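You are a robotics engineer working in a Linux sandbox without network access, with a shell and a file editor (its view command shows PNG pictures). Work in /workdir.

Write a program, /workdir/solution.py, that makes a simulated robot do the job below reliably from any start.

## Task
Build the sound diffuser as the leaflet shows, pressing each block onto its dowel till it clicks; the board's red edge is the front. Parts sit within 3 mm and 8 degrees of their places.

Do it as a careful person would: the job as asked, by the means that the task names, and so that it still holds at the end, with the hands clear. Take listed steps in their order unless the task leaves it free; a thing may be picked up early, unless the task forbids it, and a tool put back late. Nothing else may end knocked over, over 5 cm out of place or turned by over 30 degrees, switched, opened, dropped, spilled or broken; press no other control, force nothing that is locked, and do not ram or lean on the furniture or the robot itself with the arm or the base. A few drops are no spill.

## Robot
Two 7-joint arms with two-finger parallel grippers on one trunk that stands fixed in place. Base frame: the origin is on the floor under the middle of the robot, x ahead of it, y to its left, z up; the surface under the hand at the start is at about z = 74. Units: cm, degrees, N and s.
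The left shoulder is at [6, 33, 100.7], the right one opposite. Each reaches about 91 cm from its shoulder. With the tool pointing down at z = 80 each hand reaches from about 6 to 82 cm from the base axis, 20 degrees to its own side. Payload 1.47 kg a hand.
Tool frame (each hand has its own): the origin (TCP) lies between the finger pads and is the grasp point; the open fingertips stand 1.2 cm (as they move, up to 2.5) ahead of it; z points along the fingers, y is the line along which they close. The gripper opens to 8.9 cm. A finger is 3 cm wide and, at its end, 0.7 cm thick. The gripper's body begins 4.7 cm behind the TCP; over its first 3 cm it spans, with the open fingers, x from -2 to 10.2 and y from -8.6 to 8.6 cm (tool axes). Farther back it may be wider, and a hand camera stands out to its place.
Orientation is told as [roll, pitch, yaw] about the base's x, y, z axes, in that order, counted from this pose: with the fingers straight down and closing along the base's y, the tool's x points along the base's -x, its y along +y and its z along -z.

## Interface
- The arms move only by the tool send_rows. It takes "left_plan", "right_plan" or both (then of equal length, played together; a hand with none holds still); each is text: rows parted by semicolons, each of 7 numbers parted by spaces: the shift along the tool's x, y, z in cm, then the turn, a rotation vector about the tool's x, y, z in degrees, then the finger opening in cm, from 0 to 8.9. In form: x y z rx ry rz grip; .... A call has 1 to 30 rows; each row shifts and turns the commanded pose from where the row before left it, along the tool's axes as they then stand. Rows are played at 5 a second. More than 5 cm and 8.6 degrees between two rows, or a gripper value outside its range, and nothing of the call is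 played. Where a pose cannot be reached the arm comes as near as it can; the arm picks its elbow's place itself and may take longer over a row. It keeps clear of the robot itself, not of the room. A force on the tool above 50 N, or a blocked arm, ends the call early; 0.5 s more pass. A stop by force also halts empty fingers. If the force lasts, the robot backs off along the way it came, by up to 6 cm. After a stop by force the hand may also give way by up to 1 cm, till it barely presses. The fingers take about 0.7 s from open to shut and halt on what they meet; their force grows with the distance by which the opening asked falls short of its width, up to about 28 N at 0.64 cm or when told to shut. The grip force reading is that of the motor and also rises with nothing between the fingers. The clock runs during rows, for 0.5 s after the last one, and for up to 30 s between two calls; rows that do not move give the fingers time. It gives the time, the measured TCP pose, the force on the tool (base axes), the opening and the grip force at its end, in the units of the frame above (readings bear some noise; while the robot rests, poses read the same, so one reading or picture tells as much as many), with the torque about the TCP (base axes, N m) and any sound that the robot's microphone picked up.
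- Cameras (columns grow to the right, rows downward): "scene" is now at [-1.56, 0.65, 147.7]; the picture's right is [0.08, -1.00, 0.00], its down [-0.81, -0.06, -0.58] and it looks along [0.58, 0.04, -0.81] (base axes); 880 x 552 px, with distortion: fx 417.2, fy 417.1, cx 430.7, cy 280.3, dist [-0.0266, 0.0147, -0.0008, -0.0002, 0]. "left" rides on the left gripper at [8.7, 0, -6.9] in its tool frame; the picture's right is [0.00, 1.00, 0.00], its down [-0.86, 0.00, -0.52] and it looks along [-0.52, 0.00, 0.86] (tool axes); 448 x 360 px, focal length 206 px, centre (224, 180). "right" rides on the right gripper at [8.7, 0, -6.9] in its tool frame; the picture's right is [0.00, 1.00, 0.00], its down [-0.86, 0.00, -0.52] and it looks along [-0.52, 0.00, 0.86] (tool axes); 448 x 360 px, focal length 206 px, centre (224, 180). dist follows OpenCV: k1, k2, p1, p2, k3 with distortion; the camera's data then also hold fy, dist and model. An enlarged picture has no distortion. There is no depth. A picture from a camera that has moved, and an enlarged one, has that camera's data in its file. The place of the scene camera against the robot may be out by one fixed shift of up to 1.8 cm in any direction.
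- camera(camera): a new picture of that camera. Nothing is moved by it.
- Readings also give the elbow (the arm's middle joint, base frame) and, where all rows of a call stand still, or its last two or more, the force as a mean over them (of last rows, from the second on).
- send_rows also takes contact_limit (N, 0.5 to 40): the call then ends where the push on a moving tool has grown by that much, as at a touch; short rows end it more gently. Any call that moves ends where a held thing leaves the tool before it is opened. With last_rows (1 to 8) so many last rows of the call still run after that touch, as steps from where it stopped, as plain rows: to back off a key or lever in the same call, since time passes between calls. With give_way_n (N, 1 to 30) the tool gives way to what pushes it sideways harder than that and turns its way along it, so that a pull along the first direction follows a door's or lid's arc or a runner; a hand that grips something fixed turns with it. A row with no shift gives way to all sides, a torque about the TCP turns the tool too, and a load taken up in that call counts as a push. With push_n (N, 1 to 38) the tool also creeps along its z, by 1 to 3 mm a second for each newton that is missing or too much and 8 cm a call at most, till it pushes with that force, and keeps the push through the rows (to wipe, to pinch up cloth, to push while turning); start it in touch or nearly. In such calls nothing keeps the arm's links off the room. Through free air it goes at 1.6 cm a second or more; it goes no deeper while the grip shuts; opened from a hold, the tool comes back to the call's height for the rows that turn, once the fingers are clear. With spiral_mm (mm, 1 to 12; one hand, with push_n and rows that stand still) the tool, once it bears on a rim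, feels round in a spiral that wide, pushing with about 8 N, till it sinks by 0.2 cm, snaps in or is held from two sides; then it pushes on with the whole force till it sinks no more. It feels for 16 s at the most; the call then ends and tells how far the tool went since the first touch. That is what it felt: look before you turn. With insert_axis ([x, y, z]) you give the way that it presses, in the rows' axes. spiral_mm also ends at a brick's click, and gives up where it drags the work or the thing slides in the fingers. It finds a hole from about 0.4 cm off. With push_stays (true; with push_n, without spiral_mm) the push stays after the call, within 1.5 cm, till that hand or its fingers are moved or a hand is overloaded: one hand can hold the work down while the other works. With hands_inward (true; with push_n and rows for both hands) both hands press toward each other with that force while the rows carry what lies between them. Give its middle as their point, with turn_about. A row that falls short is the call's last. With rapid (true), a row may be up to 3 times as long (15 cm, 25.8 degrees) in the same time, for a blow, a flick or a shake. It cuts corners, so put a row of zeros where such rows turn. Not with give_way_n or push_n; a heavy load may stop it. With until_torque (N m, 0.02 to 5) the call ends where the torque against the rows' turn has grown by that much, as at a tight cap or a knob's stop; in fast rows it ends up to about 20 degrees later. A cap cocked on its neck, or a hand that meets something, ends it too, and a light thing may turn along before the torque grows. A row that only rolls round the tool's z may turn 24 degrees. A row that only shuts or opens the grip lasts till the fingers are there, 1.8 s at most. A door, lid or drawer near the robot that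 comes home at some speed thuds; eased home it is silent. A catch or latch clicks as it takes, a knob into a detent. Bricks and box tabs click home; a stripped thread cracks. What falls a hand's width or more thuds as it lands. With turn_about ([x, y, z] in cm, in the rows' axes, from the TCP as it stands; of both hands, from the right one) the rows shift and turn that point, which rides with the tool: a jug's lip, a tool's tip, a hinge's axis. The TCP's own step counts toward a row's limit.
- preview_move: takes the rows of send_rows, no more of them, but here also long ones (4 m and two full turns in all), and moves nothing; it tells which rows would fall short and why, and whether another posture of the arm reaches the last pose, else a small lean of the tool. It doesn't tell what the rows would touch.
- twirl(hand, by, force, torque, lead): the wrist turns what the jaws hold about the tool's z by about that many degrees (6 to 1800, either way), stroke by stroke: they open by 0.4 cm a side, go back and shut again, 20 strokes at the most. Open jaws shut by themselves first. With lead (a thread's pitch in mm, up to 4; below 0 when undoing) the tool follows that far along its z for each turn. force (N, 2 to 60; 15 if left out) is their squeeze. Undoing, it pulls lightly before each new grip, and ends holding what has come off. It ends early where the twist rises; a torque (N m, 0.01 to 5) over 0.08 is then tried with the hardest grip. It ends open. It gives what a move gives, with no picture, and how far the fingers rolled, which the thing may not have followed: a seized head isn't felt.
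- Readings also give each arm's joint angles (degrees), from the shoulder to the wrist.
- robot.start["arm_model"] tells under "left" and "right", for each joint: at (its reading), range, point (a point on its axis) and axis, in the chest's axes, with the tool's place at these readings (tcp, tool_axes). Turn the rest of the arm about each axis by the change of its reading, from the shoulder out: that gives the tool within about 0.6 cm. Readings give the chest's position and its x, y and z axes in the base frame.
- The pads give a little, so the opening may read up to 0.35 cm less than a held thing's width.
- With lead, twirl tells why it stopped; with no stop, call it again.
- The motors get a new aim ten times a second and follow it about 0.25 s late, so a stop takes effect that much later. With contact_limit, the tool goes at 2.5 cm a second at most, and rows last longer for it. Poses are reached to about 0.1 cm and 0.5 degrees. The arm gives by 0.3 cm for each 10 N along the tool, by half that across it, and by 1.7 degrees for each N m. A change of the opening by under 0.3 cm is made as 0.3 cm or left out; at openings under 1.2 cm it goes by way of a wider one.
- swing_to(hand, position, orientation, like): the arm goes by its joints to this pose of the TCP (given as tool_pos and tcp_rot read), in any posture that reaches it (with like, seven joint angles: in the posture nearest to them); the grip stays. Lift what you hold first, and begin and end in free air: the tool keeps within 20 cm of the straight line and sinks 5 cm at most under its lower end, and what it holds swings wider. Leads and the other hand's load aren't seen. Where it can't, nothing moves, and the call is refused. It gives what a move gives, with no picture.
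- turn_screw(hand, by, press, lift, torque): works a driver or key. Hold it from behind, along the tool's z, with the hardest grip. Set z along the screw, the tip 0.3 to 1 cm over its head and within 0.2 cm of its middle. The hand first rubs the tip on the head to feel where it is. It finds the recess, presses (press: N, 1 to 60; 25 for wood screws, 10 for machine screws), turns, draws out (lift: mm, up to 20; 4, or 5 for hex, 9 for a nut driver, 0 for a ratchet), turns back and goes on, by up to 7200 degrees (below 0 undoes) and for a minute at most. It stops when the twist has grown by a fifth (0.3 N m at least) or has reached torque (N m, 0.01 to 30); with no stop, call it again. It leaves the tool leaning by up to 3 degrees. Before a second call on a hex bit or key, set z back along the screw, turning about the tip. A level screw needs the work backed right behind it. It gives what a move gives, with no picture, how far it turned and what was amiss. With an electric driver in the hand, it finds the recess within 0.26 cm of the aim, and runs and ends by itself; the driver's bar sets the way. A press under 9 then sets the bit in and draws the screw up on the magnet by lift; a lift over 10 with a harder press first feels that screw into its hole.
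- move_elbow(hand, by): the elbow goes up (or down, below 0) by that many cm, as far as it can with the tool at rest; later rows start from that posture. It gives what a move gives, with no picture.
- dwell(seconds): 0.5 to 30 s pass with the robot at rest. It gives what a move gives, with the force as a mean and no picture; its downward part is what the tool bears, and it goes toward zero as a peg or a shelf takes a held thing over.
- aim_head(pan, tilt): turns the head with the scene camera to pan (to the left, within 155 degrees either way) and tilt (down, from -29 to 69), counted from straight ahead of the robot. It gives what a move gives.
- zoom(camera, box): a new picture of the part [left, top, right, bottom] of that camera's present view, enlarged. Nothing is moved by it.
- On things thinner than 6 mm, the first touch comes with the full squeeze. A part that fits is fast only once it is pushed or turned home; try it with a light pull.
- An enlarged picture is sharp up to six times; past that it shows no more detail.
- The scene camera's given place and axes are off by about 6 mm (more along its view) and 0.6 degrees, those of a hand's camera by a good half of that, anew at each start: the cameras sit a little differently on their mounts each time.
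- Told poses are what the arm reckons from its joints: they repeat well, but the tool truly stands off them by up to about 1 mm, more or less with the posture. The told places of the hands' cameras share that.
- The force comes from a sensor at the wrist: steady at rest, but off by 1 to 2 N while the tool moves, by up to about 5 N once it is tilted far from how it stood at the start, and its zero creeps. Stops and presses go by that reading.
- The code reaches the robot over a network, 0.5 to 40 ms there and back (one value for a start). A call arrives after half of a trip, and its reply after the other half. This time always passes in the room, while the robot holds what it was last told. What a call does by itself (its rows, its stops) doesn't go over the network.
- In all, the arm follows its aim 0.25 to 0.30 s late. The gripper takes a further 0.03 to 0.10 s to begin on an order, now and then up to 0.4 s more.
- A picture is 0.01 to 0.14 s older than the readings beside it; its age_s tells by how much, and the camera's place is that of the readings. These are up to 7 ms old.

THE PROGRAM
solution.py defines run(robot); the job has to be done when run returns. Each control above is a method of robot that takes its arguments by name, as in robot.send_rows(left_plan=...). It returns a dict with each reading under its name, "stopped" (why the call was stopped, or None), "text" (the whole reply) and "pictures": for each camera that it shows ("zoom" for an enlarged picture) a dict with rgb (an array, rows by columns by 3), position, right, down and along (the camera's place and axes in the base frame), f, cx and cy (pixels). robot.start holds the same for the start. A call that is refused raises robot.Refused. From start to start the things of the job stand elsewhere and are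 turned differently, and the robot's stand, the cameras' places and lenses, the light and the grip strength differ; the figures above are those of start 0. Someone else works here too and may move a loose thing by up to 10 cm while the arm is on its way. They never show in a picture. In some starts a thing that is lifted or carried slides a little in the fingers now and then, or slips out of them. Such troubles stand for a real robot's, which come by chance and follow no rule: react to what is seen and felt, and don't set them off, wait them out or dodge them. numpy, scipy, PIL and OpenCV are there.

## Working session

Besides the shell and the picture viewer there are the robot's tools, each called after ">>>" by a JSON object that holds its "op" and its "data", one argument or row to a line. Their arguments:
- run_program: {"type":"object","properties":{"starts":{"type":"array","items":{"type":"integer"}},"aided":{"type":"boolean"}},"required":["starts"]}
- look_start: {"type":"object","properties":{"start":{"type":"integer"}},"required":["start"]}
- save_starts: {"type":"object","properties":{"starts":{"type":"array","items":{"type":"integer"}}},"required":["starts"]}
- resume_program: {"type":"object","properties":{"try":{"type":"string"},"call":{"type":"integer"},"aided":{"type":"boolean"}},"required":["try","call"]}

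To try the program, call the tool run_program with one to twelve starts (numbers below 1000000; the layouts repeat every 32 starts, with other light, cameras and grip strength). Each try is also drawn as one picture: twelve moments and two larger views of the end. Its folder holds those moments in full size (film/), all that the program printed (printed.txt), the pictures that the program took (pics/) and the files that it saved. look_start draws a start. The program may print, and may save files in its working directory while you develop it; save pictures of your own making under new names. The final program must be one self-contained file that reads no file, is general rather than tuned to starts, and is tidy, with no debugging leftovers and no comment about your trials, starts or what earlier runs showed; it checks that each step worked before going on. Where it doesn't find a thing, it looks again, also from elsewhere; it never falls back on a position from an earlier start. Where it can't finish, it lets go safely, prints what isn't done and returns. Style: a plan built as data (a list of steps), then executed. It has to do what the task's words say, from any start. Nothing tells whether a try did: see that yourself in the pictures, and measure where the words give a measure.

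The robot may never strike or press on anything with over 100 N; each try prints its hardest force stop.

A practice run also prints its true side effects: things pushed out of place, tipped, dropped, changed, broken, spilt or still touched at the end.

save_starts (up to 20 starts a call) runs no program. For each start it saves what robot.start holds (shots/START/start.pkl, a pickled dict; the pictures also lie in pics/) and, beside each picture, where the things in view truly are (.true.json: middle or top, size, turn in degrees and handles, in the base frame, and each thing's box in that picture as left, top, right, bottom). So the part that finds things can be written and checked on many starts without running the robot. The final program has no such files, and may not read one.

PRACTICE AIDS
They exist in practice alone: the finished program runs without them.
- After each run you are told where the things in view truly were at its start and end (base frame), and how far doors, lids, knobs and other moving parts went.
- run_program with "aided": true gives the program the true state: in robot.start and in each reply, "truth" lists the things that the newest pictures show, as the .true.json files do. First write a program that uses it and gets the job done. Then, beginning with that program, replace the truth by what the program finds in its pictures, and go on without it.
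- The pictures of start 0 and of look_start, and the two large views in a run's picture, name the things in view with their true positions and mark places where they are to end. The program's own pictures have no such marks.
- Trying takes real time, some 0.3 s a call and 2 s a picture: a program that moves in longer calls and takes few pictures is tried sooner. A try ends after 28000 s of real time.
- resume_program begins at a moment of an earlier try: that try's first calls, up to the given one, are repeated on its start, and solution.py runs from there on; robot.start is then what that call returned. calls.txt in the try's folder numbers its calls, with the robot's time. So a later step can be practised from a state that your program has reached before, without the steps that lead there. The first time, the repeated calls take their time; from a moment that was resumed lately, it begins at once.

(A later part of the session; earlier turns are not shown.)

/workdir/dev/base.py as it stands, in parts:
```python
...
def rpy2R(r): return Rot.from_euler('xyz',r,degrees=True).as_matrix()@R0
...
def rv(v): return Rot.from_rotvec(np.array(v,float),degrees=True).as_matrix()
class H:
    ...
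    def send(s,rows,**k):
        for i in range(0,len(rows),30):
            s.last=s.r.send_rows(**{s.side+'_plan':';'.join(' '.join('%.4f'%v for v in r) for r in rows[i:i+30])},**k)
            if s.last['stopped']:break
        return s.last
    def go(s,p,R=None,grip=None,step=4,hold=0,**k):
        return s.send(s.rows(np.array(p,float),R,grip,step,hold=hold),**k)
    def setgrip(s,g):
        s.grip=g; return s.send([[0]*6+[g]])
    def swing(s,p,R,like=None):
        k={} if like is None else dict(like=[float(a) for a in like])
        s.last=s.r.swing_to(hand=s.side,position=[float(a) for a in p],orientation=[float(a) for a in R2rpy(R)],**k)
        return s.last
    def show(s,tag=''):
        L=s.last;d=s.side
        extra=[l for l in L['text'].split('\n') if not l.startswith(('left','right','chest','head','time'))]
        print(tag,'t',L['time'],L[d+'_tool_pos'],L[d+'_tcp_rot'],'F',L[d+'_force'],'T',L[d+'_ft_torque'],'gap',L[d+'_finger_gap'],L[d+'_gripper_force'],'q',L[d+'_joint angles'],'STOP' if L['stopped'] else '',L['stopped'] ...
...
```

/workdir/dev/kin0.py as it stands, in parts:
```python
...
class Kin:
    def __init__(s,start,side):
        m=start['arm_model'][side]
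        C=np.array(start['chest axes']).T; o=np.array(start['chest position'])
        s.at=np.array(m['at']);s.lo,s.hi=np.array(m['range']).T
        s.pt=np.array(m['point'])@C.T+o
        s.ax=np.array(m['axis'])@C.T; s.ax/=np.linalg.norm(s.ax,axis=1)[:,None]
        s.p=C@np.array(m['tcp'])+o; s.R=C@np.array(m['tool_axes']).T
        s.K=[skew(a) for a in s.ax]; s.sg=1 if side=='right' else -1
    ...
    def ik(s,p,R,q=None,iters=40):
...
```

>>> {"op": "run_program", "data": {
  "starts": [0],
  "aided": true
}}

```text
start 0: the program ran to its end; ended at 70 s after 62 calls; force stops 0; side effects: none; picture: runs/006_start0/film.png
truly, at the start (base frame, cm): diffuser board middle [64.3, 8.2, 75.5], turned 2.0 degrees; cream diffuser block middle [39.1, 7.4, 75.2], turned 126.0 degrees; cream diffuser block middle [69.0, 61.1, 75.2], turned 162.0 degrees; cream diffuser block middle [73.2, 23.8, 75.2], turned -162.0 degrees; cream diffuser block middle [46.3, 15.8, 75.2], turned 94.0 degrees; cream diffuser block middle [57.0, 50.7, 75.2], turned 5.0 degrees; orange diffuser block middle [37.7, -0.2, 76.0], turned 106.0 degrees; orange diffuser block middle [60.0, -9.0, 76.0], turned 151.0 degrees; orange diffuser block middle [53.3, -39.2, 76.0], turned 5.0 degrees; orange diffuser block middle [77.2, -32.4, 76.0], turned 105.0 degrees; teal diffuser block middle [72.5, 33.8, 76.0], turned -89.0 degrees; teal diffuser block middle [60.8, 24.5, 76.0], turned -6.0 degrees; teal diffuser block middle [37.8, 30.4, 76.0], turned 10.0 degrees; teal diffuser block middle [68.0, 45.9, 76.0], turned 176.0 degrees; teal diffuser block middle [48.1, 28.0, 76.0], turned 97.0 degrees; blue diffuser block middle [59.1, -30.7, 76.0], turned -147.0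 degrees
truly, at the end (base frame, cm): diffuser board middle [64.3, 8.2, 75.5], turned 2.0 degrees; cream diffuser block middle [39.1, 7.4, 75.2], turned 126.0 degrees; cream diffuser block middle [73.2, 23.8, 75.2], turned -162.0 degrees; cream diffuser block middle [60.1, 10.2, 77.0], turned 91.0 degrees; cream diffuser block middle [57.0, 50.7, 75.2], turned 5.0 degrees; orange diffuser block middle [37.7, -0.2, 76.0], turned 106.0 degrees; orange diffuser block middle [60.0, -9.0, 76.0], turned 151.0 degrees; orange diffuser block middle [53.3, -39.2, 76.0], turned 5.0 degrees; orange diffuser block middle [77.2, -32.4, 76.0], turned 105.0 degrees; teal diffuser block middle [72.5, 33.8, 76.0], turned -89.0 degrees; teal diffuser block middle [60.8, 24.5, 76.0], turned -6.0 degrees; teal diffuser block middle [37.8, 30.4, 76.0], turned 10.0 degrees; teal diffuser block middle [68.0, 45.9, 76.0], turned 176.0 degrees; teal diffuser block middle [48.1, 28.0, 76.0], turned 97.0 degrees; blue diffuser block middle [59.1, -30.7, 76.0], turned -147.0 degrees; blue diffuser block middle [70.3, -45.0, 76.0], turned 125.0 degrees
0.1, 81.27] [0.0, -0.2, -178.5] F [-0.1, -0.3, 0.1] T [0.05, -0.02, 0.01] gap 3.99 27.8 q [22.7, 32.9, 0.3, 97.9, -0.1, 49.4, 24.4]   []
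81.0 t 52.1 [60.17, 10.11, 81.07] [0.0, -0.2, -178.5] F [-0.1, -0.2, 0.0] T [0.04, -0.02, 0.01] gap 3.99 28.3 q [22.7, 33.0, 0.3, 98.0, -0.1, 49.1, 24.4]   []
80.8 t 53.2 [60.19, 10.1, 80.85] [0.0, -0.2, -178.5] F [0.3, -0.2, 0.1] T [0.05, 0.03, 0.01] gap 3.99 28.3 q [22.7, 33.2, 0.3, 98.1, -0.1, 48.9, 24.4]   []
80.6 t 54.4 [60.18, 10.13, 80.63] [0.0, -0.2, -178.5] F [0.5, -0.2, 0.1] T [0.05, 0.06, 0.01] gap 3.99 27.8 q [22.7, 33.4, 0.3, 98.1, -0.1, 48.6, 24.4]   []
80.4 t 55.6 [60.21, 10.12, 80.58] [0.0, -0.2, -178.5] F [-0.5, 0.3, 3.0] T [0.05, 0.06, 0.01] gap 3.99 28.4 q [22.7, 33.5, 0.3, 98.1, -0.1, 48.6, 24.4]   []
80.2 t 56.8 [60.21, 10.09, 80.58] [0.0, -0.2, -178.5] F [-2.4, 0.9, 5.8] T [0.09, 0.12, 0.01] gap 3.99 27.5 q [22.7, 33.6, 0.3, 97.9, -0.1, 48.7, 24.5]   []
80.0 t 58.0 [60.22, 10.09, 80.58] [-0.1, -0.3, -178.5] F [-4.0, 1.7, 9.3] T [0.12, 0.21, 0.01] gap 3.99 27.3 q [22.7, 33.7, 0.3, 97.8, -0.1, 48.8, 24.5]   []
79.8 t 59.2 [60.22, 10.08, 80.58] [-0.1, -0.3, -178.5] F [-5.6, 2.5, 12.7] T [0.13, 0.29, 0.02] gap 3.99 27.8 q [22.7, 33.7, 0.3, 97.7, -0.1, 48.9, 24.5]   []
79.6 t 60.4 [60.25, 10.08, 80.55] [-0.1, -0.2, -178.5] F [-6.6, 3.2, 15.2] T [0.17, 0.3, 0.01] gap 3.99 27.8 q [22.7, 33.8, 0.2, 97.7, -0.2, 48.8, 24.5]   []
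79.4 t 61.5 [60.27, 10.06, 80.49] [-0.1, -0.1, -178.5] F [-6.2, 3.4, 17.5] T [0.2, 0.3, 0.0] gap 3.99 28.0 q [22.7, 33.8, 0.2, 97.8, -0.2, 48.5, 24.6]   []
79.2 t 62.7 [60.31, 10.06, 80.44] [0.0, -0.1, -178.5] F [-7.7, 3.3, 20.8] T [0.17, 0.35, 0.0] gap 3.99 27.7 q [22.7, 33.9, 0.2, 97.7, -0.2, 48.5, 24.5]   []
79.0 t 63.9 [60.34, 10.08, 80.46] [-0.1, -0.2, -178.5] F [-8.9, 3.8, 23.0] T [0.21, 0.42, 0.0] gap 3.99 27.7 q [22.7, 34.0, 0.2, 97.6, -0.2, 48.6, 24.4]   []
78.8 t 65.1 [60.34, 10.08, 80.45] [0.0, -0.1, -178.5] F [-9.0, 4.3, 25.8] T [0.21, 0.46, 0.01] gap 3.99 28.0 q [22.7, 34.0, 0.2, 97.7, -0.2, 48.5, 24.5]   []
78.6 t 66.3 [60.19, 10.16, 78.89] [0.0, -0.2, -178.5] F [-0.7, 1.1, 5.5] T [-0.07, 0.1, -0.01] gap 3.99 28.1 q [22.6, 35.2, 0.2, 98.4, -0.1, 46.6, 24.4]   []
78.4 t 67.5 [60.27, 10.12, 78.89] [0.0, -0.1, -178.5] F [-2.9, 1.5, 8.8] T [0.18, -0.11, -0.03] gap 3.99 27.5 q [22.6, 35.3, 0.2, 98.3, -0.1, 46.5, 24.4]   []
open t 68.9 [60.24, 10.13, 78.88] [0.0, -0.1, -178.5] F [0.0, 0.2, 0.1] T [-0.03, 0.01, 0.01] gap 5.02 0.1 q [22.6, 35.2, 0.3, 98.4, -0.1, 46.5, 24.4]   []
```

```bash
cd /workdir; head -6 runs/006_start0/printed.txt | cut -c1-220; ls runs/006_start0/pics/*.png | tail -8; cat > dev/mont.py <<'E'
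import sys,cv2,numpy as np
out,cols,sc=sys.argv[1],int(sys.argv[2]),float(sys.argv[3])
ims=[cv2.imread(f) for f in sys.argv[4:]]
h=max(i.shape[0] for i in ims);w=max(i.shape[1] for i in ims)
ims=[cv2.resize(i,(int(i.shape[1]*sc*h/i.shape[0]),int(h*sc)),interpolation=cv2.INTER_AREA if sc<1 else cv2.INTER_CUBIC) for i in ims]
w=max(i.shape[1] for i in ims)
ims=[np.pad(i,((0,0),(0,w-i.shape[1]),(0,0))) for i in ims]
for i,f in zip(ims,sys.argv[4:]): cv2.putText(i,f.split('/')[-1][:-4],(3,14),0,.5,(0,255,255))
while len(ims)%cols: ims.append(ims[0]*0)
cv2.imwrite(out,np.vstack([np.hstack(ims[i:i+cols]) for i in range(0,len(ims),cols)]))
E
Z=($(ls runs/006_start0/pics/*zoom.png)); echo ${#Z[@]}; python3 dev/mont.py v/a.png 3 1.3 ${Z[0]} ${Z[1]} ${Z[5]} ${Z[@]: -4:3}
```

```text
skip (array([65.71662971,  6.78337029, 91.94614751]), array([2.91824935]))
skip (array([68.96503902, 10.37534342, 95.30206704]), array([21.42991021]))
at t 44.9 [46.38, 15.78, 77.83] [-0.1, 0.0, -176.2] F [-0.1, -0.1, 0.3] T [0.02, -0.05, 0.02] gap 6.01 0.1 q [20.7, 13.7, 2.4, 135.4, -1.3, 30.9, 27.9]   []
shut t 46.5 [46.35, 15.79, 77.83] [-0.1, 0.1, -175.8] F [-0.1, -0.2, 0.6] T [0.04, -0.03, 0.01] gap 3.99 27.4 q [20.7, 13.7, 2.3, 135.5, -1.3, 30.8, 28.4]   []
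up t 47.5 [46.23, 15.82, 83.75] [0.1, -0.1, -176.3] F [0.0, -0.2, 0.2] T [0.03, -0.01, 0.01] gap 3.99 27.7 q [20.3, 5.4, 2.8, 133.9, -0.2, 40.7, 27.0]   []
over t 49.7 [60.01, 10.07, 82.48] [0.1, 0.0, -178.0] F [0.0, 0.0, -0.1] T [0.0, -0.01, 0.01] gap 3.99 27.9 q [22.9, 31.3, 0.2, 98.3, 0.0, 50.4, 25.0]   []
runs/006_start0/pics/034_right.png
runs/006_start0/pics/035_zoom.png
runs/006_start0/pics/037_right.png
runs/006_start0/pics/038_zoom.png
runs/006_start0/pics/047_zoom.png
runs/006_start0/pics/050_zoom.png
runs/006_start0/pics/069_zoom.png
runs/006_start0/pics/073_zoom.png
14
```

View /workdir/v/a.png

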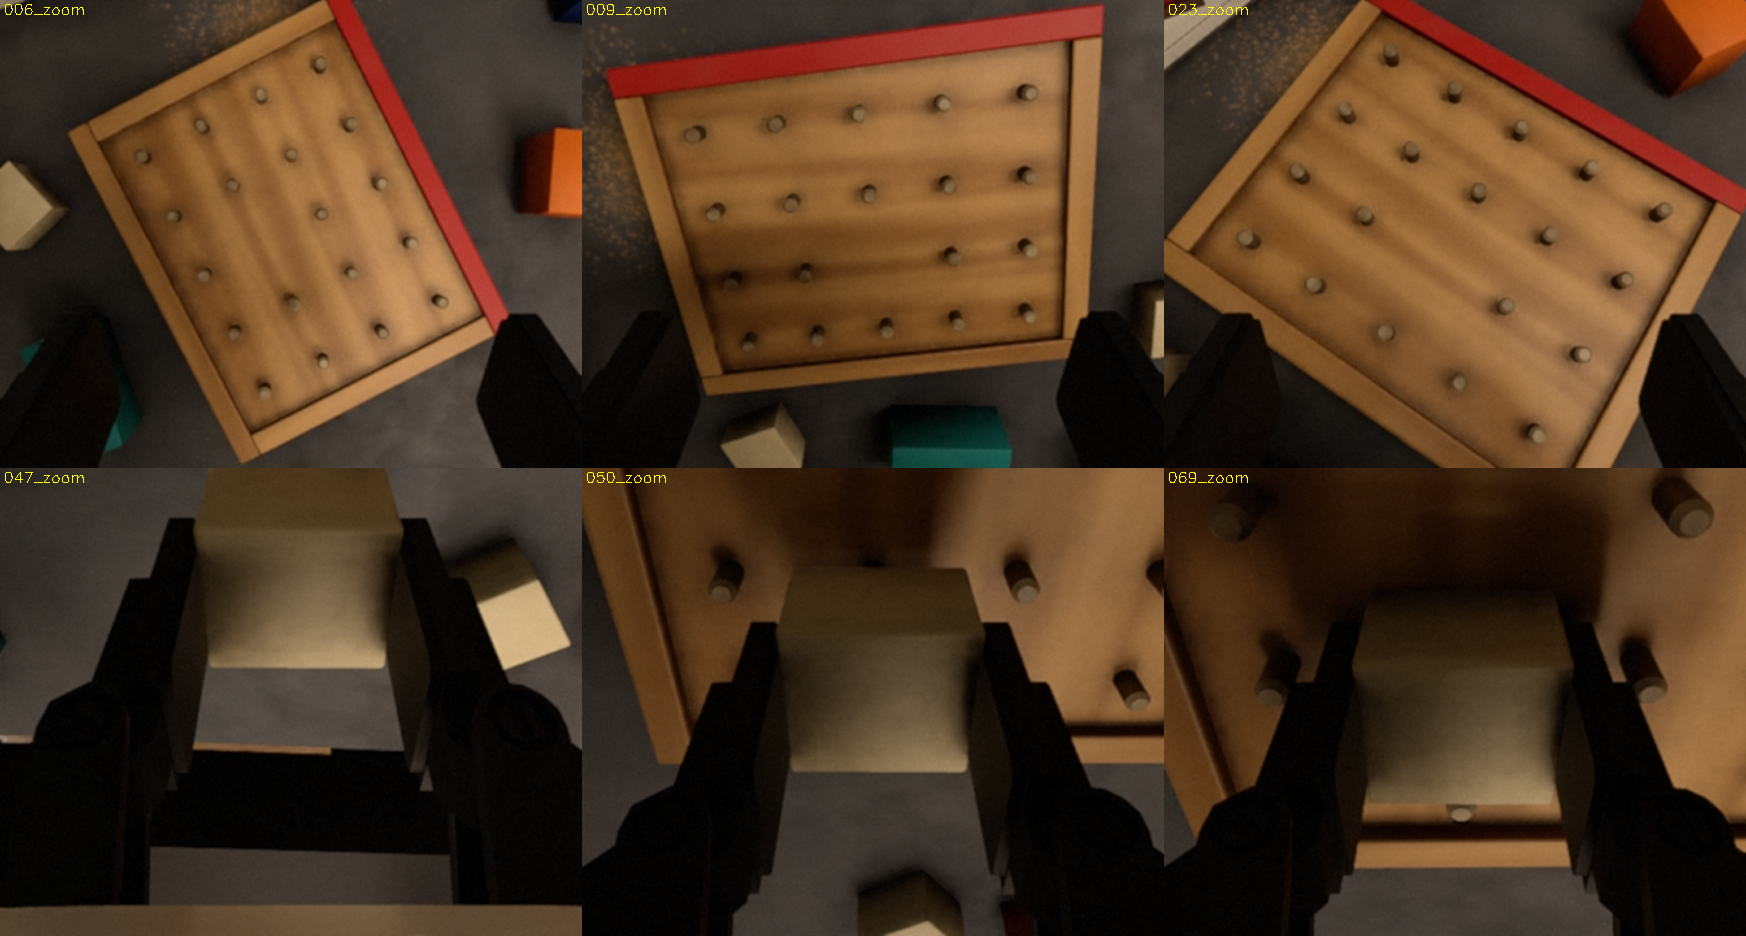

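```bash
cd /workdir
cat > dev/geo.py <<'E'
# ---------------------------------------------------------------- geometry

UP = np.array([0.0, 0.0, 1.0])
TOOL_DOWN = np.diag([-1.0, 1.0, -1.0])
CORNERS = np.array(list(itertools.product((-1.0, 1.0), repeat=3)))


def unit(v):
    return v / np.maximum(np.linalg.norm(v, axis=-1, keepdims=True), 1e-9)


def turn(*rotvec):
    return Rotation.from_rotvec(np.array(rotvec, float), degrees=True).as_matrix()


def frame(position=(0, 0, 0), rotation=None):
    pose = np.eye(4)
    pose[:3, 3] = position
    if rotation is not None:
        pose[:3, :3] = rotation
    return pose


def inverse(pose):
    return frame(-pose[:3, :3].T @ pose[:3, 3], pose[:3, :3].T)


def apply(pose, points):
    return np.asarray(points, float) @ pose[:3, :3].T + pose[:3, 3]


def shifted(pose, by):
    return frame(pose[:3, 3] + by, pose[:3, :3])


def nudged(pose, step):
    """The pose shifted by step[:3] and turned about its own origin by step[3:], in outer axes."""
    return frame(pose[:3, 3] + step[:3], turn(*step[3:]) @ pose[:3, :3])


def apart(a, b):
    """Distance and angle between two poses."""
    angle = Rotation.from_matrix(a[:3, :3].T @ b[:3, :3]).magnitude()
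    return np.linalg.norm(a[:3, 3] - b[:3, 3]), np.degrees(angle)


def heading(v):
    return np.degrees(np.arctan2(v[1], v[0]))


@dataclass
class Box:
    pose: np.ndarray
    half: np.ndarray
    bevel: float = 0.1

    @staticmethod
    def between(low, high, bevel=0.1):
        low, high = np.array(low, float), np.array(high, float)
        return Box(frame((low + high) / 2), (high - low) / 2, bevel)

    def moved(self, pose):
        return Box(pose @ self.pose, self.half, self.bevel)

    def corners(self):
        return apply(self.pose, CORNERS * self.half)

    def distance(self, points):
        over = np.abs((points - self.pose[:3, 3]) @ self.pose[:3, :3]) - self.half
        return np.linalg.norm(np.maximum(over, 0), axis=-1) + np.minimum(over.max(-1), 0)

    def hides(self, eye, points):
        """Which of the points the box hides from the eye."""
        origin = (eye - self.pose[:3, 3]) @ self.pose[:3, :3]
        ray = (points - eye) @ self.pose[:3, :3]
        ray = np.where(np.abs(ray) < 1e-9, 1e-9, ray)
        a, b = (-self.half - origin) / ray, (self.half - origin) / ray
        enter, leave = np.minimum(a, b).max(-1), np.maximum(a, b).min(-1)
        return (enter < leave) & (enter < 1) & (leave > 0)


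def moved(boxes, pose):
    return [box.moved(pose) for box in boxes]


def hidden(eye, points, boxes):
    result = np.zeros(len(points), bool)
    for box in boxes:
        result |= box.hides(eye, points)
    return result


E
cat > dev/vis.py <<'E'
# ---------------------------------------------------------------- pictures and edge fitting

class View:
    """A picture with its camera; pose maps (right, down, along) to the base frame."""

    def __init__(self, picture, fix=None, blockers=()):
        self.rgb = picture["rgb"]
        self.height, self.width = self.rgb.shape[:2]
        axes = np.stack([picture[k] for k in ("right", "down", "along")], 1)
        self.told = frame(picture["position"], Rotation.from_matrix(axes).as_matrix())
        self.pose = self.told if fix is None else self.told @ fix
        self.focal = np.array([picture["f"], picture.get("fy", picture["f"])])
        self.centre = np.array([picture["cx"], picture["cy"]]) - PIXEL_MIDDLE
        self.dist = picture.get("dist")
        self.blockers = list(blockers)

    @property
    def eye(self):
        return self.pose[:3, 3]

    @functools.cached_property
    def tones(self):
        """Brightness and two colour channels, scaled so that edges in shade count too."""
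        level = np.log(cv2.GaussianBlur(self.rgb.astype(np.float32), (0, 0), 0.7) + 14)
        r, g, b = np.moveaxis(level, 2, 0)
        return np.dstack([(r + g + b) / 3, r - b, 1.2 * (g - (r + b) / 2)])

    def pixels(self, local):
        xy = local[..., :2] / np.maximum(local[..., 2:], 1e-3)
        if self.dist is not None:
            k1, k2, p1, p2, k3 = self.dist
            x, y = np.moveaxis(np.clip(xy, -2, 2), -1, 0)
            r = x * x + y * y
            gain = 1 + r * (k1 + r * (k2 + r * k3))
            xy = np.stack([x * gain + 2 * p1 * x * y + p2 * (r + 2 * x * x),
                           y * gain + 2 * p2 * x * y + p1 * (r + 2 * y * y)], -1)
        return xy * self.focal + self.centre

    def project(self, points):
        return self.pixels((np.asarray(points, float) - self.eye) @ self.pose[:3, :3])

    def inside(self, uv, border=2):
        return ((uv >= border) & (uv <= (self.width - 1 - border, self.height - 1 - border))).all(-1)

    def sees(self, points, others=()):
        return self.inside(self.project(points)) & ~hidden(self.eye, points, self.blockers + list(others))


def sample(image, uv):
    """Values of an image at an array of pixel places."""
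    uv = np.asarray(uv, np.float32)
    grid = uv.reshape(uv.shape[0], -1, 2)
    values = cv2.remap(image, grid, None, cv2.INTER_LINEAR, borderMode=cv2.BORDER_REPLICATE)
    return values.reshape(uv.shape[:-1] + image.shape[2:])


@functools.lru_cache(maxsize=None)
def edge_marks(half, spacing):
    """Points along the twelve edges of a box, their directions and the two faces' normals."""
    marks, axes = [], np.eye(3)
    for k in range(3):
        i, j = (k + 1) % 3, (k + 2) % 3
        count = max(1, round(2 * (half[k] - 0.2) / spacing))
        for si, sj in itertools.product((-1, 1), repeat=2):
            for t in ((np.arange(count) + 0.5) / count * 2 - 1) * (half[k] - 0.2):
                a, b = si * axes[i], sj * axes[j]
                marks.append([t * axes[k] + a * half[i] + b * half[j], axes[k], a, b])
    return np.array(marks).transpose(1, 0, 2)


def visible_edges(view, boxes, others, spacing):
    """Points on those edges of the boxes that the view shows, with their directions."""
    points, ways = [], []
    for box in boxes:
        place, way, a, b = edge_marks(tuple(box.half), spacing) @ box.pose[:3, :3].T
        place = place + box.pose[:3, 3]
        ray = unit(view.eye - place)
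        face_a, face_b = (ray * a).sum(1), (ray * b).sum(1)
        rim = unit(np.cross(way, ray))
        rim *= np.sign((rim * (a + b)).sum(1, keepdims=True))
        bulge = np.where((face_a * face_b > 0)[:, None], unit(a + b), rim)
        place = place + box.bevel * (bulge - a - b)
        keep = (np.maximum(face_a, face_b) > 0.1) & (place[:, 2] > TABLE + 0.3)
        points.append(place[keep])
        ways.append(way[keep])
    points, ways = np.vstack(points), np.vstack(ways)
    lifted = points + 0.3 * unit(view.eye - points)
    keep = view.sees(lifted, list(boxes) + list(others))
    return points[keep], ways[keep]


def find_edges(view, points, ways, reach, spacing):
    """For each point, how many pixels along its normal the picture's edge lies, and how strong it is."""
    uv = view.project(points)
    along = view.project(points + ways * spacing / 2) - uv
    normal = unit(along)[:, ::-1] * (1, -1)
    depth = (points - view.eye) @ view.pose[:3, 2]
    span = np.clip(reach * view.focal[0] / depth, 1.6, 40)
    steps = np.arange(-np.ceil(span.max()) - 2, np.ceil(span.max()) + 2.1, 0.5)
    places = (uv[:, None, None] + normal[:, None, None] * steps[None, :, None, None]
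              + along[:, None, None] * np.linspace(-0.8, 0.8, 5)[None, None, :, None])
    profile = sample(view.tones, places).mean(2)
    slope = np.linalg.norm(profile[:, 4:] - profile[:, :-4], axis=2)
    steps = steps[2:-2]
    peak = np.zeros_like(slope, bool)
    peak[:, 1:-1] = (slope[:, 1:-1] >= slope[:, :-2]) & (slope[:, 1:-1] > slope[:, 2:])
    nearness = 1 - 0.6 * (steps / span[:, None]) ** 2
    score = np.sqrt(slope) * nearness * peak * (np.abs(steps) <= span[:, None])
    rows, best = np.arange(len(uv)), score.argmax(1).clip(1, len(steps) - 2)
    left, mid, right = (slope[rows, best + k] for k in (-1, 0, 1))
    offset = steps[best] + np.clip(0.25 * (right - left) / np.maximum(2 * mid - left - right, 1e-6), -0.3, 0.3)
    return uv, normal, offset, mid * (score[rows, best] > 0), view.focal[0] / depth


def fit_edges(sightings, model, spread, reaches, spacing=0.6):
    """Fits parameters so that the edges of boxes fall on the edges in pictures.

    A sighting is (view, boxes in their body's frame, other boxes that may hide them).
    model(x) gives a (camera pose, body pose) pair for each; spread is how far each parameter may stray.
    Gives the parameters, the share of edge points that were found in place, and their number.
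    """
    spread = np.asarray(spread, float)
    x, free = np.zeros(len(spread)), np.flatnonzero(spread)
    share, count = 0.0, 0
    for reach in reaches:
        found = []
        for index, ((view, boxes, others), (camera, body)) in enumerate(zip(sightings, model(x))):
            view.tones
            view = copy.copy(view)
            view.pose = camera
            points, ways = visible_edges(view, moved(boxes, body), others, spacing)
            if len(points):
                uv, normal, offset, strength, scale = find_edges(view, points, ways, reach, spacing)
                goal = (uv * normal).sum(1) + offset
                found.append((index, view, apply(inverse(body), points), normal, goal, strength, scale))
        if not found:
            return x, 0.0, 0

        def misses(values):
            pairs = model(values)
            return np.concatenate([
                (view.pixels(apply(inverse(pairs[i][0]) @ pairs[i][1], local)) * normal).sum(1) - goal
                for i, view, local, normal, goal, _, _ in found])

        strength, scale = (np.concatenate([f[k] for f in found]) for k in (5, 6))
        trust = np.clip((strength - 0.04) / 0.12, 0, 1)
        miss = misses(x)
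        slopes = np.stack([(misses(x + 0.01 * np.eye(len(x))[k]) - miss) / 0.01 for k in free], 1)
        step = np.zeros(len(free))
        for width in (1.0, 0.5, 0.3, 0.3):
            soft = np.maximum(width * reach * scale, 0.5)
            weight = trust / (1 + ((miss + slopes @ step) / soft) ** 2) ** 2 / (2 + (0.15 * scale) ** 2)
            normal_matrix = slopes.T @ (weight[:, None] * slopes) + np.diag(spread[free] ** -2)
            step = -np.linalg.solve(normal_matrix, slopes.T @ (weight * miss) + x[free] / spread[free] ** 2)
        x[free] += step
        in_place = (np.abs(miss + slopes @ step) < np.maximum(1.0, 0.08 * scale)) & (strength > 0.07)
        share, count = in_place.mean(), int(in_place.sum())
    return x, share, count


def fit_body(views, boxes, pose, spread, reaches, others=(), spacing=0.6):
    """The pose of one body as the views show it, the share of its edges found, and their number."""
    def model(x):
        return [(view.pose, nudged(pose, x)) for view in views]

    x, share, count = fit_edges([(view, boxes, others) for view in views], model, spread, reaches, spacing)
    return nudged(pose, x), share, count


E
cat > dev/head.py <<'E'
"""Builds the sound diffuser: reads the leaflet, stands the blocks up and presses each onto its dowel."""
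import copy
import functools
import itertools
from dataclasses import dataclass, field

import cv2
import numpy as np
from scipy.spatial.transform import Rotation

TABLE = 74.0
PIXEL_MIDDLE = 0.5

E
cat > dev/t2.py <<'E'
import pickle
for f in ('head','geo','vis'): exec(open(f'dev/{f}.py').read())
np.set_printoptions(precision=3,suppress=True,linewidth=150)
D=pickle.load(open('runs/006_start0/cal.pkl','rb'))
def board(rim=1.5,bev=.1):
    a,b=11.85,9.8
    return [Box.between((-a,-b,1.8),(a,-b+rim,3),bev),Box.between((-a,b-rim,1.8),(a,b,3),bev),Box.between((-a,-b+rim,1.8),(-a+rim,b-rim,3),bev),Box.between((a-rim,-b+rim,1.8),(a,b-rim,3),bev)]
B0=frame((64.3,8.2,74),turn(0,0,2))
def fingers(T,g=8.9):
    return moved([Box.between((-1.8,g/2-.3,-8),(1.8,9,1.6)),Box.between((-1.8,-9,-8),(1.8,-g/2+.3,1.6)),Box.between((-3,-6,-10),(3,6,-4.2))],T)
ims=[]
for PIXEL_MIDDLE in (0,.5):
 for side in ('left','right'):
  for which in (2,3):
    V=[View(d[which],blockers=fingers(frame(d[1][0],d[1][1]))) for d in D if d[0]==side]
    plate=[Box.between((-11.8,-9.75,0),(11.8,9.75,1.7)).moved(B0)]
    def model(x): return [(v.told@nudged(np.eye(4),x[6:]),nudged(B0,x[:6])) for v in V]
    x,sh,n=fit_edges([(v,board(),plate) for v in V],model,[1,1,.1,0,0,2,.4,.4,.4,.5,.5,.5],[.8,.6,.4,.25,.15,.15])
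    print(PIXEL_MIDDLE,side,which,x,round(sh,2),n)
    if PIXEL_MIDDLE and which==3:
      Bf=nudged(B0,x[:6])
      for v in V:
        v.pose=v.told@nudged(np.eye(4),x[6:])
        T,sh,n=fit_body([v],board(),Bf,[1,1,1,0,0,2],[.3,.15,.15],plate)
        print('    ',T[:3,3]-Bf[:3,3],heading(T[:3,0])-heading(Bf[:3,0]),round(sh,2),n)
        s=35
        X,Y=np.meshgrid(np.arange(-13,13,1/s),np.arange(11,-11,-1/s))
        im=sample(v.rgb,v.project(apply(T,np.dstack([X,Y,X*0+3.5]))))
        for i in range(5):
          for j in range(4): cv2.circle(im,(int((13+(i-2)*4.1)*s*16),int((11-(j-1.5)*4.1)*s*16)),int(.4*s*16),(0,255,0),1,16,4)
        P,_=visible_edges(v,moved(board(),T),plate,.6)
        for p in P:
            q=apply(inverse(T),p);e=apply(inverse(T),v.eye);q=e+(q-e)*(3.5-e[2])/(q[2]-e[2]);cv2.circle(im,(int((13+q[0])*s),int((11-q[1])*s)),1,(0,255,255),-1)
        ims.append(im)
cv2.imwrite('v/a.png',np.hstack([ims[1],ims[4]])[...,::-1])
E
python3 dev/t2.py
```

```text
0 left 2 [ 0.002  0.025 -0.33   0.     0.    -0.242 -0.067  0.447  0.323 -0.168  0.128  0.16 ] 0.71 1454
0 left 3 [ 0.028  0.021 -0.418  0.     0.     0.027 -0.106  0.33   0.336 -0.316  0.17  -0.021] 0.74 1179
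0 right 2 [-0.196  0.063 -0.149  0.     0.     0.386  0.096 -0.131 -0.332 -0.352  0.358 -0.161] 0.63 863
0 right 3 [-0.182  0.061 -0.225  0.     0.     0.136  0.088 -0.18  -0.334 -0.381  0.322 -0.036] 0.65 843
0.5 left 2 [ 0.005  0.022 -0.331  0.     0.    -0.218 -0.083  0.407  0.327 -0.12   0.044  0.153] 0.71 1446
0.5 left 3 [ 0.029  0.017 -0.416  0.     0.     0.059 -0.129  0.311  0.336 -0.277  0.147 -0.036] 0.74 1179
     [-0.027  0.058  0.042] 0.023605356519440512 0.63 244
     [-0.015 -0.048  0.053] -0.0467224327040876 0.9 292
     [ 0.06  -0.017  0.038] 0.027323132293058272 0.7 224
     [ 0.111 -0.015  0.047] -0.036643557945415406 0.86 265
     [-0.016 -0.006 -0.005] -0.0672263167496947 0.93 189
     [-0.074  0.11   0.082] -0.11033321658559969 0.8 239
0.5 right 2 [-0.201  0.059 -0.146  0.     0.     0.401  0.072 -0.15  -0.324 -0.275  0.283 -0.176] 0.64 884
0.5 right 3 [-0.183  0.058 -0.228  0.     0.     0.161  0.07  -0.188 -0.327 -0.328  0.285 -0.05 ] 0.65 847
     [0.003 0.053 0.009] 0.1201419291579855 0.7 268
     [0.035 0.055 0.033] 0.16568067071665915 0.79 250
     [-0.005 -0.025 -0.012] -0.06569991641715633 0.75 215
     [ 0.016 -0.075 -0.105] 0.14907012702881106 0.78 241
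```

View /workdir/v/a.png

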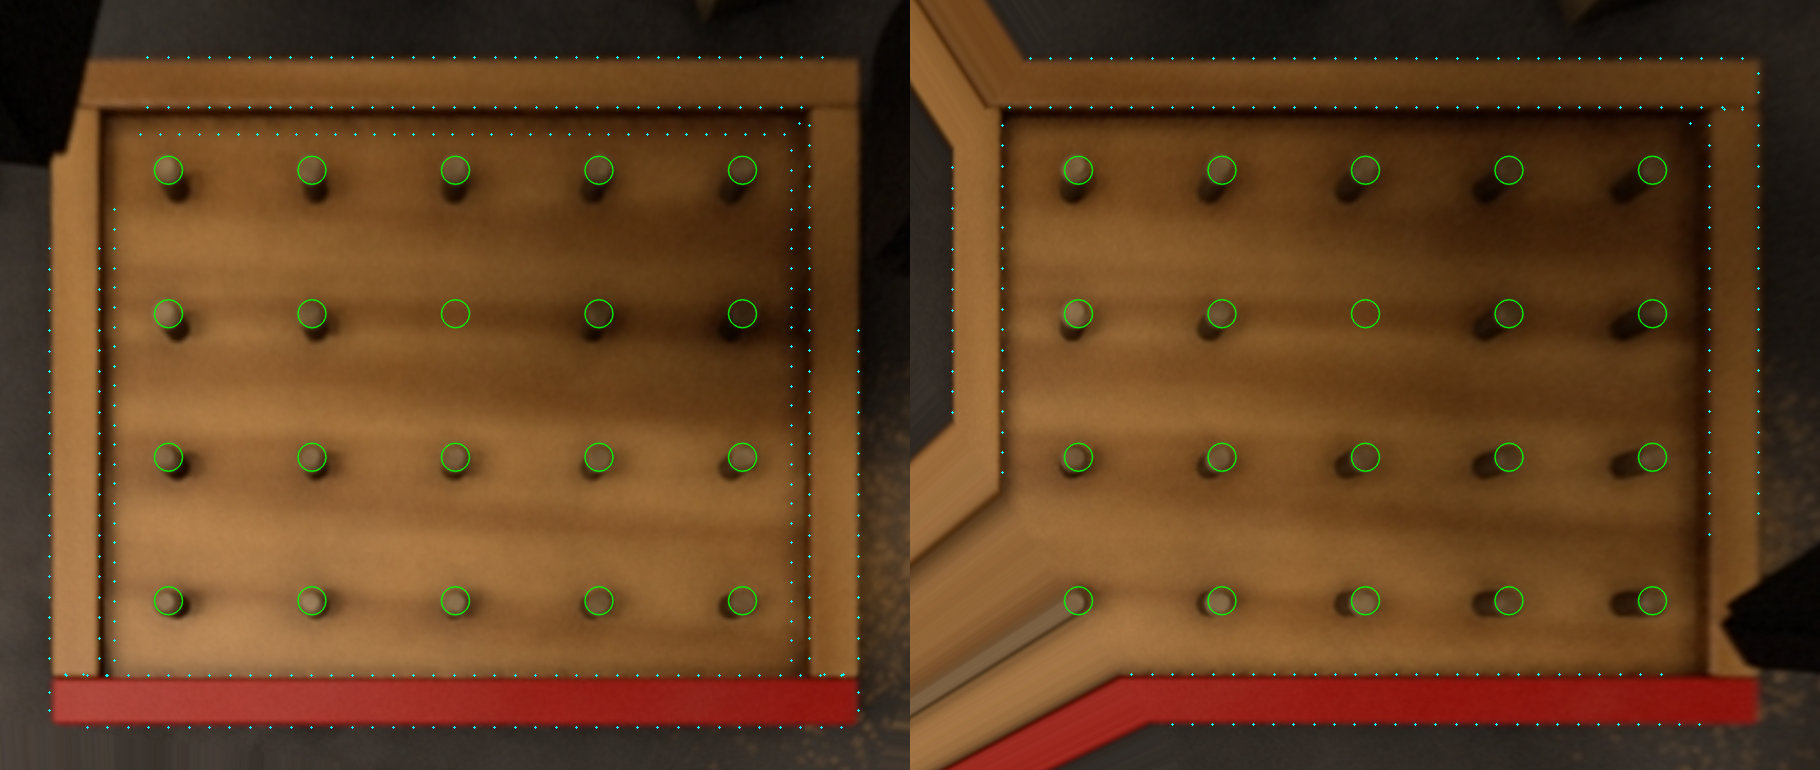

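```bash
cd /workdir; cat > dev/t2.py <<'E'
import pickle
for f in ('head','geo','vis'): exec(open(f'dev/{f}.py').read())
np.set_printoptions(precision=3,suppress=True,linewidth=150)
D=pickle.load(open('runs/006_start0/cal.pkl','rb'))
def board(rim=1.5,bev=.1,top=2.2):
    a,b=11.85,9.8
    return [Box.between((-a,-b,1.8),(a,-b+rim,top),bev),Box.between((-a,b-rim,1.8),(a,b,top),bev),Box.between((-a,-b+rim,1.8),(-a+rim,b-rim,top),bev),Box.between((a-rim,-b+rim,1.8),(a,b-rim,top),bev)]
B0=frame((64.3,8.2,74),turn(0,0,2))
def fingers(T,g=8.9):
    return moved([Box.between((-1.8,g/2-.3,-8),(1.8,9,1.6)),Box.between((-1.8,-9,-8),(1.8,-g/2+.3,1.6)),Box.between((-3,-6,-10),(3,6,-4.2))],T)
ims=[]
for rim,bev in ((1.5,.1),(1.4,.1),(1.4,.2),(1.3,.1)):
 for side in ('left','right'):
  for which in (3,):
    V=[View(d[which],blockers=fingers(frame(d[1][0],d[1][1]))) for d in D if d[0]==side]
    plate=[Box.between((-11.8,-9.75,0),(11.8,9.75,1.7)).moved(B0)]
    def model(x): return [(v.told@nudged(np.eye(4),x[6:]),nudged(B0,x[:6])) for v in V]
    x,sh,n=fit_edges([(v,board(rim,bev),plate) for v in V],model,[1,1,1,0,0,2,.4,.4,.4,.5,.5,.5],[.8,.6,.4,.25,.15,.15])
    print(rim,bev,side,which,x,round(sh,2),n)
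    if rim==1.4 and bev==.1:
      Bf=nudged(B0,x[:6])
      for v in V:
        v.pose=v.told@nudged(np.eye(4),x[6:])
        T,sh,n=fit_body([v],board(rim,bev),Bf,[1,1,1,0,0,2],[.3,.15,.15],plate)
        print('    ',T[:3,3]-Bf[:3,3],round(heading(T[:3,0])-heading(Bf[:3,0]),2),round(sh,2),n)
for s in (0,4):
  S=pickle.load(open(f'runs/005_start{s}/survey.pkl','rb'));v=View(S['zb']);t=S['truth'][0]
  B=frame(np.array(t['centre'])-[0,0,1.5],turn(0,0,t['yaw']))
  T,sh,n=fit_body([v],board(1.4),B,[2,2,2,0,0,2],[2,1.5,1,.5,.3,.15,.15]);print(T[:3,3]-B[:3,3],sh)
  k=70
  for off in (0,3.65):
    X,Z=np.meshgrid(np.arange(0,12.5,1/k),np.arange(4,-1,-1/k))
    P=np.dstack([X*0-11.85+off,-X,Z]) if s==0 else np.dstack([X,X*0-9.8+off,Z])
    im=sample(v.rgb,v.project(apply(T,P)));im=(255*(im/255.)**.6).astype(np.uint8)
    for z in np.arange(0,3.5,.2): cv2.line(im,(0 if round(z,1)%1==0 else 480,int((4-z)*k)),(500,int((4-z)*k)),(0,255,255))
    ims.append(im)
cv2.imwrite('v/a.png',np.vstack([np.hstack(ims[:2]),np.hstack(ims[2:])])[...,::-1])
E
python3 dev/t2.py
```

```text
1.5 0.1 left 3 [ 0.05   0.014  0.186  0.     0.     0.066 -0.28   0.344  0.565 -0.128  0.402 -0.079] 0.91 1782
1.5 0.1 right 3 [-0.024  0.03   0.142  0.     0.     0.026  0.292 -0.06   0.084  0.092  0.054  0.17 ] 0.92 1210
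1.4 0.1 left 3 [ 0.081  0.043  0.17   0.     0.     0.023 -0.212  0.354  0.502 -0.085  0.244 -0.01 ] 0.82 1585
     [-0.014  0.009  0.054] 0.08 0.88 343
     [-0.021 -0.003  0.007] -0.0 0.68 221
     [-0.002 -0.014 -0.039] -0.05 0.99 318
     [0.064 0.014 0.006] 0.16 0.81 268
     [-0.015  0.032 -0.037] -0.11 0.63 164
     [-0.02  -0.016 -0.038] -0.06 0.94 291
1.4 0.1 right 3 [-0.008  0.038  0.082  0.     0.     0.22   0.321 -0.054  0.025  0.08   0.055 -0.023] 0.87 1125
     [-0.029 -0.035  0.086] 0.05 0.82 319
     [0.008 0.018 0.006] -0.05 0.92 286
     [ 0.005 -0.011 -0.01 ] -0.02 0.93 261
     [-0.014  0.003  0.008] 0.09 0.74 232
1.4 0.2 left 3 [ 0.082  0.024  0.284  0.     0.     0.157 -0.207  0.324  0.495 -0.119  0.272 -0.116] 0.74 1431
1.4 0.2 right 3 [ 0.002  0.046  0.259  0.     0.     0.162  0.348 -0.02  -0.008  0.156 -0.021  0.026] 0.72 938
1.3 0.1 left 3 [ 0.041  0.013  0.331  0.     0.     0.185 -0.158  0.332  0.383 -0.161  0.185 -0.175] 0.7 1366
1.3 0.1 right 3 [ 0.001  0.099  0.234  0.     0.     0.232  0.362 -0.019 -0.187  0.141 -0.146 -0.122] 0.64 835
[-0.4   -0.629  0.805] 0.7198952879581152
[ 0.362 -0.283  1.227] 0.941025641025641
```

View /workdir/v/a.png

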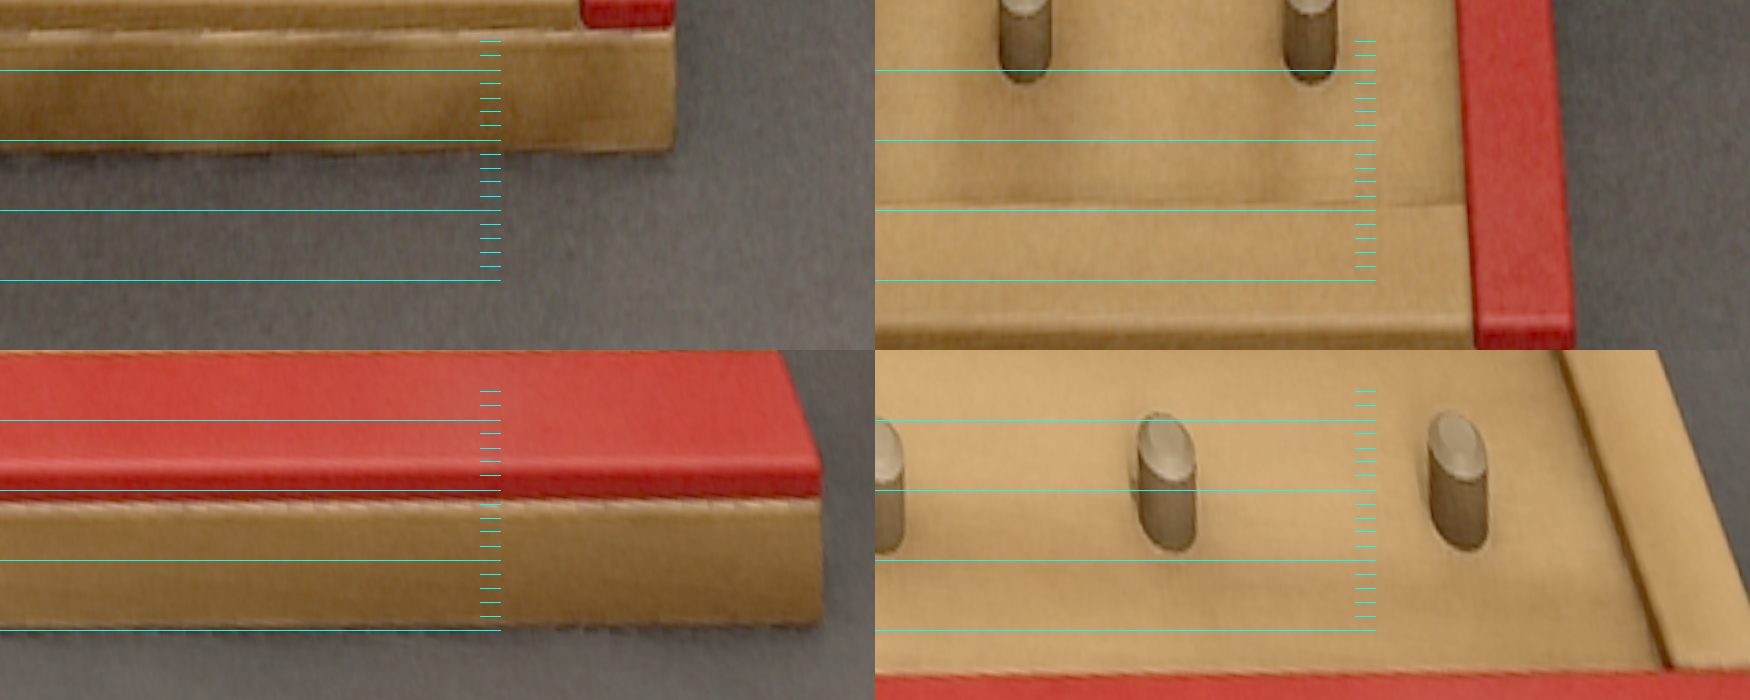

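```bash
cd /workdir
cat > dev/e4.py <<'E'
def run(robot):
    np.set_printoptions(precision=2,suppress=True,linewidth=150)
    L=H(robot,'left');Rr=H(robot,'right');K={}
    def sw(h,p,R):
        q,e=K[h.side].ik(np.array(p,float),R); assert e[0]<.5,(p,e)
        h.swing(p,R,q[0])
    def park(h):
        sg=1 if h.side=='left' else -1
        sw(h,[32,51*sg,111.],rpy2R([0,0,180+35*sg]))
    for h in (L,Rr):
        K[h.side]=Kin(robot.start,h.side);park(h)
    R=rpy2R([0,0,184]);p=np.array([46.3,15.8,76.5+2.4-1.6])
    sw(L,p+[0,0,12],R);L.setgrip(6);L.go(p,R,step=2.5);L.show('at')
    L.setgrip(0);L.go(p+[0,0,6],R)
    a=np.radians(2);u=np.array([np.cos(a),np.sin(a),0]);v=np.array([-u[1],u[0],0])
    T=np.array([64.3,8.2,0])-4.1*u+2.05*v
    R=rpy2R([0,0,182]);cmd=T+[0,0,86];sw(L,cmd,R)
    def rel(d,yaw=0,hold=0,**k):
        nonlocal cmd,R
        cmd=cmd+d
        L.send([list(R.T@np.array(d,float))+[0,0,-yaw,0]]+[[0]*7]*hold,**k);R=rv([0,0,yaw])@R
        p,Rm=L.pose();print(np.array(d,float),yaw,'err',p-cmd,Rot.from_matrix(Rm@R.T).as_rotvec(degrees=True))
    rel([0,0,0]);rel([0,0,0],hold=5)
    for d in ([0,0,-1],[0,0,-1],[0,0,1],[0,0,-1],[0,.05,0],[0,.05,0],[0,.05,0],[0,-.05,0],[0,-.05,0],[0,-.05,0],[.05,0,0],[.05,0,0],[.05,0,0],[-.05,0,0],[-.05,0,0],[0,1,0],[0,-1,0]): rel(d)
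    for y in (.2,.2,.2,.2,-.2,-.2,-.2,-.2): rel([0,0,0],y)
    R=rpy2R([0,0,182])
    for off in ([-.4,0],[-.2,0],[0,0],[.2,0],[.4,0],[0,-.4],[0,-.25],[0,-.12],[0,.12],[0,.25],[0,.4]):
        P=T+list(off)+[] if 0 else T+np.array(off+[0])
        L.go(P+[0,0,81.5],R);L.go(P+[0,0,80.7],R);p0=L.pose()[0]
        L.send([[0,0,.15,0,0,0,0]]*12,contact_limit=3)
        print(off,p0-T,L.pose()[0]-T,L.last['left_force'],L.last['left_ft_torque'],L.last['time'])
    print(L.last['stopped'])
    L.go(T+[0,0,81.5],R);L.go(T+[0,0,80.7],R)
    for i in range(12):
        L.send([[0,0,.35,0,0,0,0]]+[[0]*7]*2);print(L.pose()[0]-T,L.last['left_force'],[l for l in L.last['text'].split('\n') if l.split(':')[0] not in robot.start and 'joints allow' not in l])
        if L.last['stopped'] or L.last['left_force'][2]>40:break
    print(list(L.last))
    L.setgrip(5);L.go(L.pose()[0]+[0,0,6])
E
cat dev/base.py dev/kin0.py dev/e4.py > solution.py
```

```text
(no output)
```

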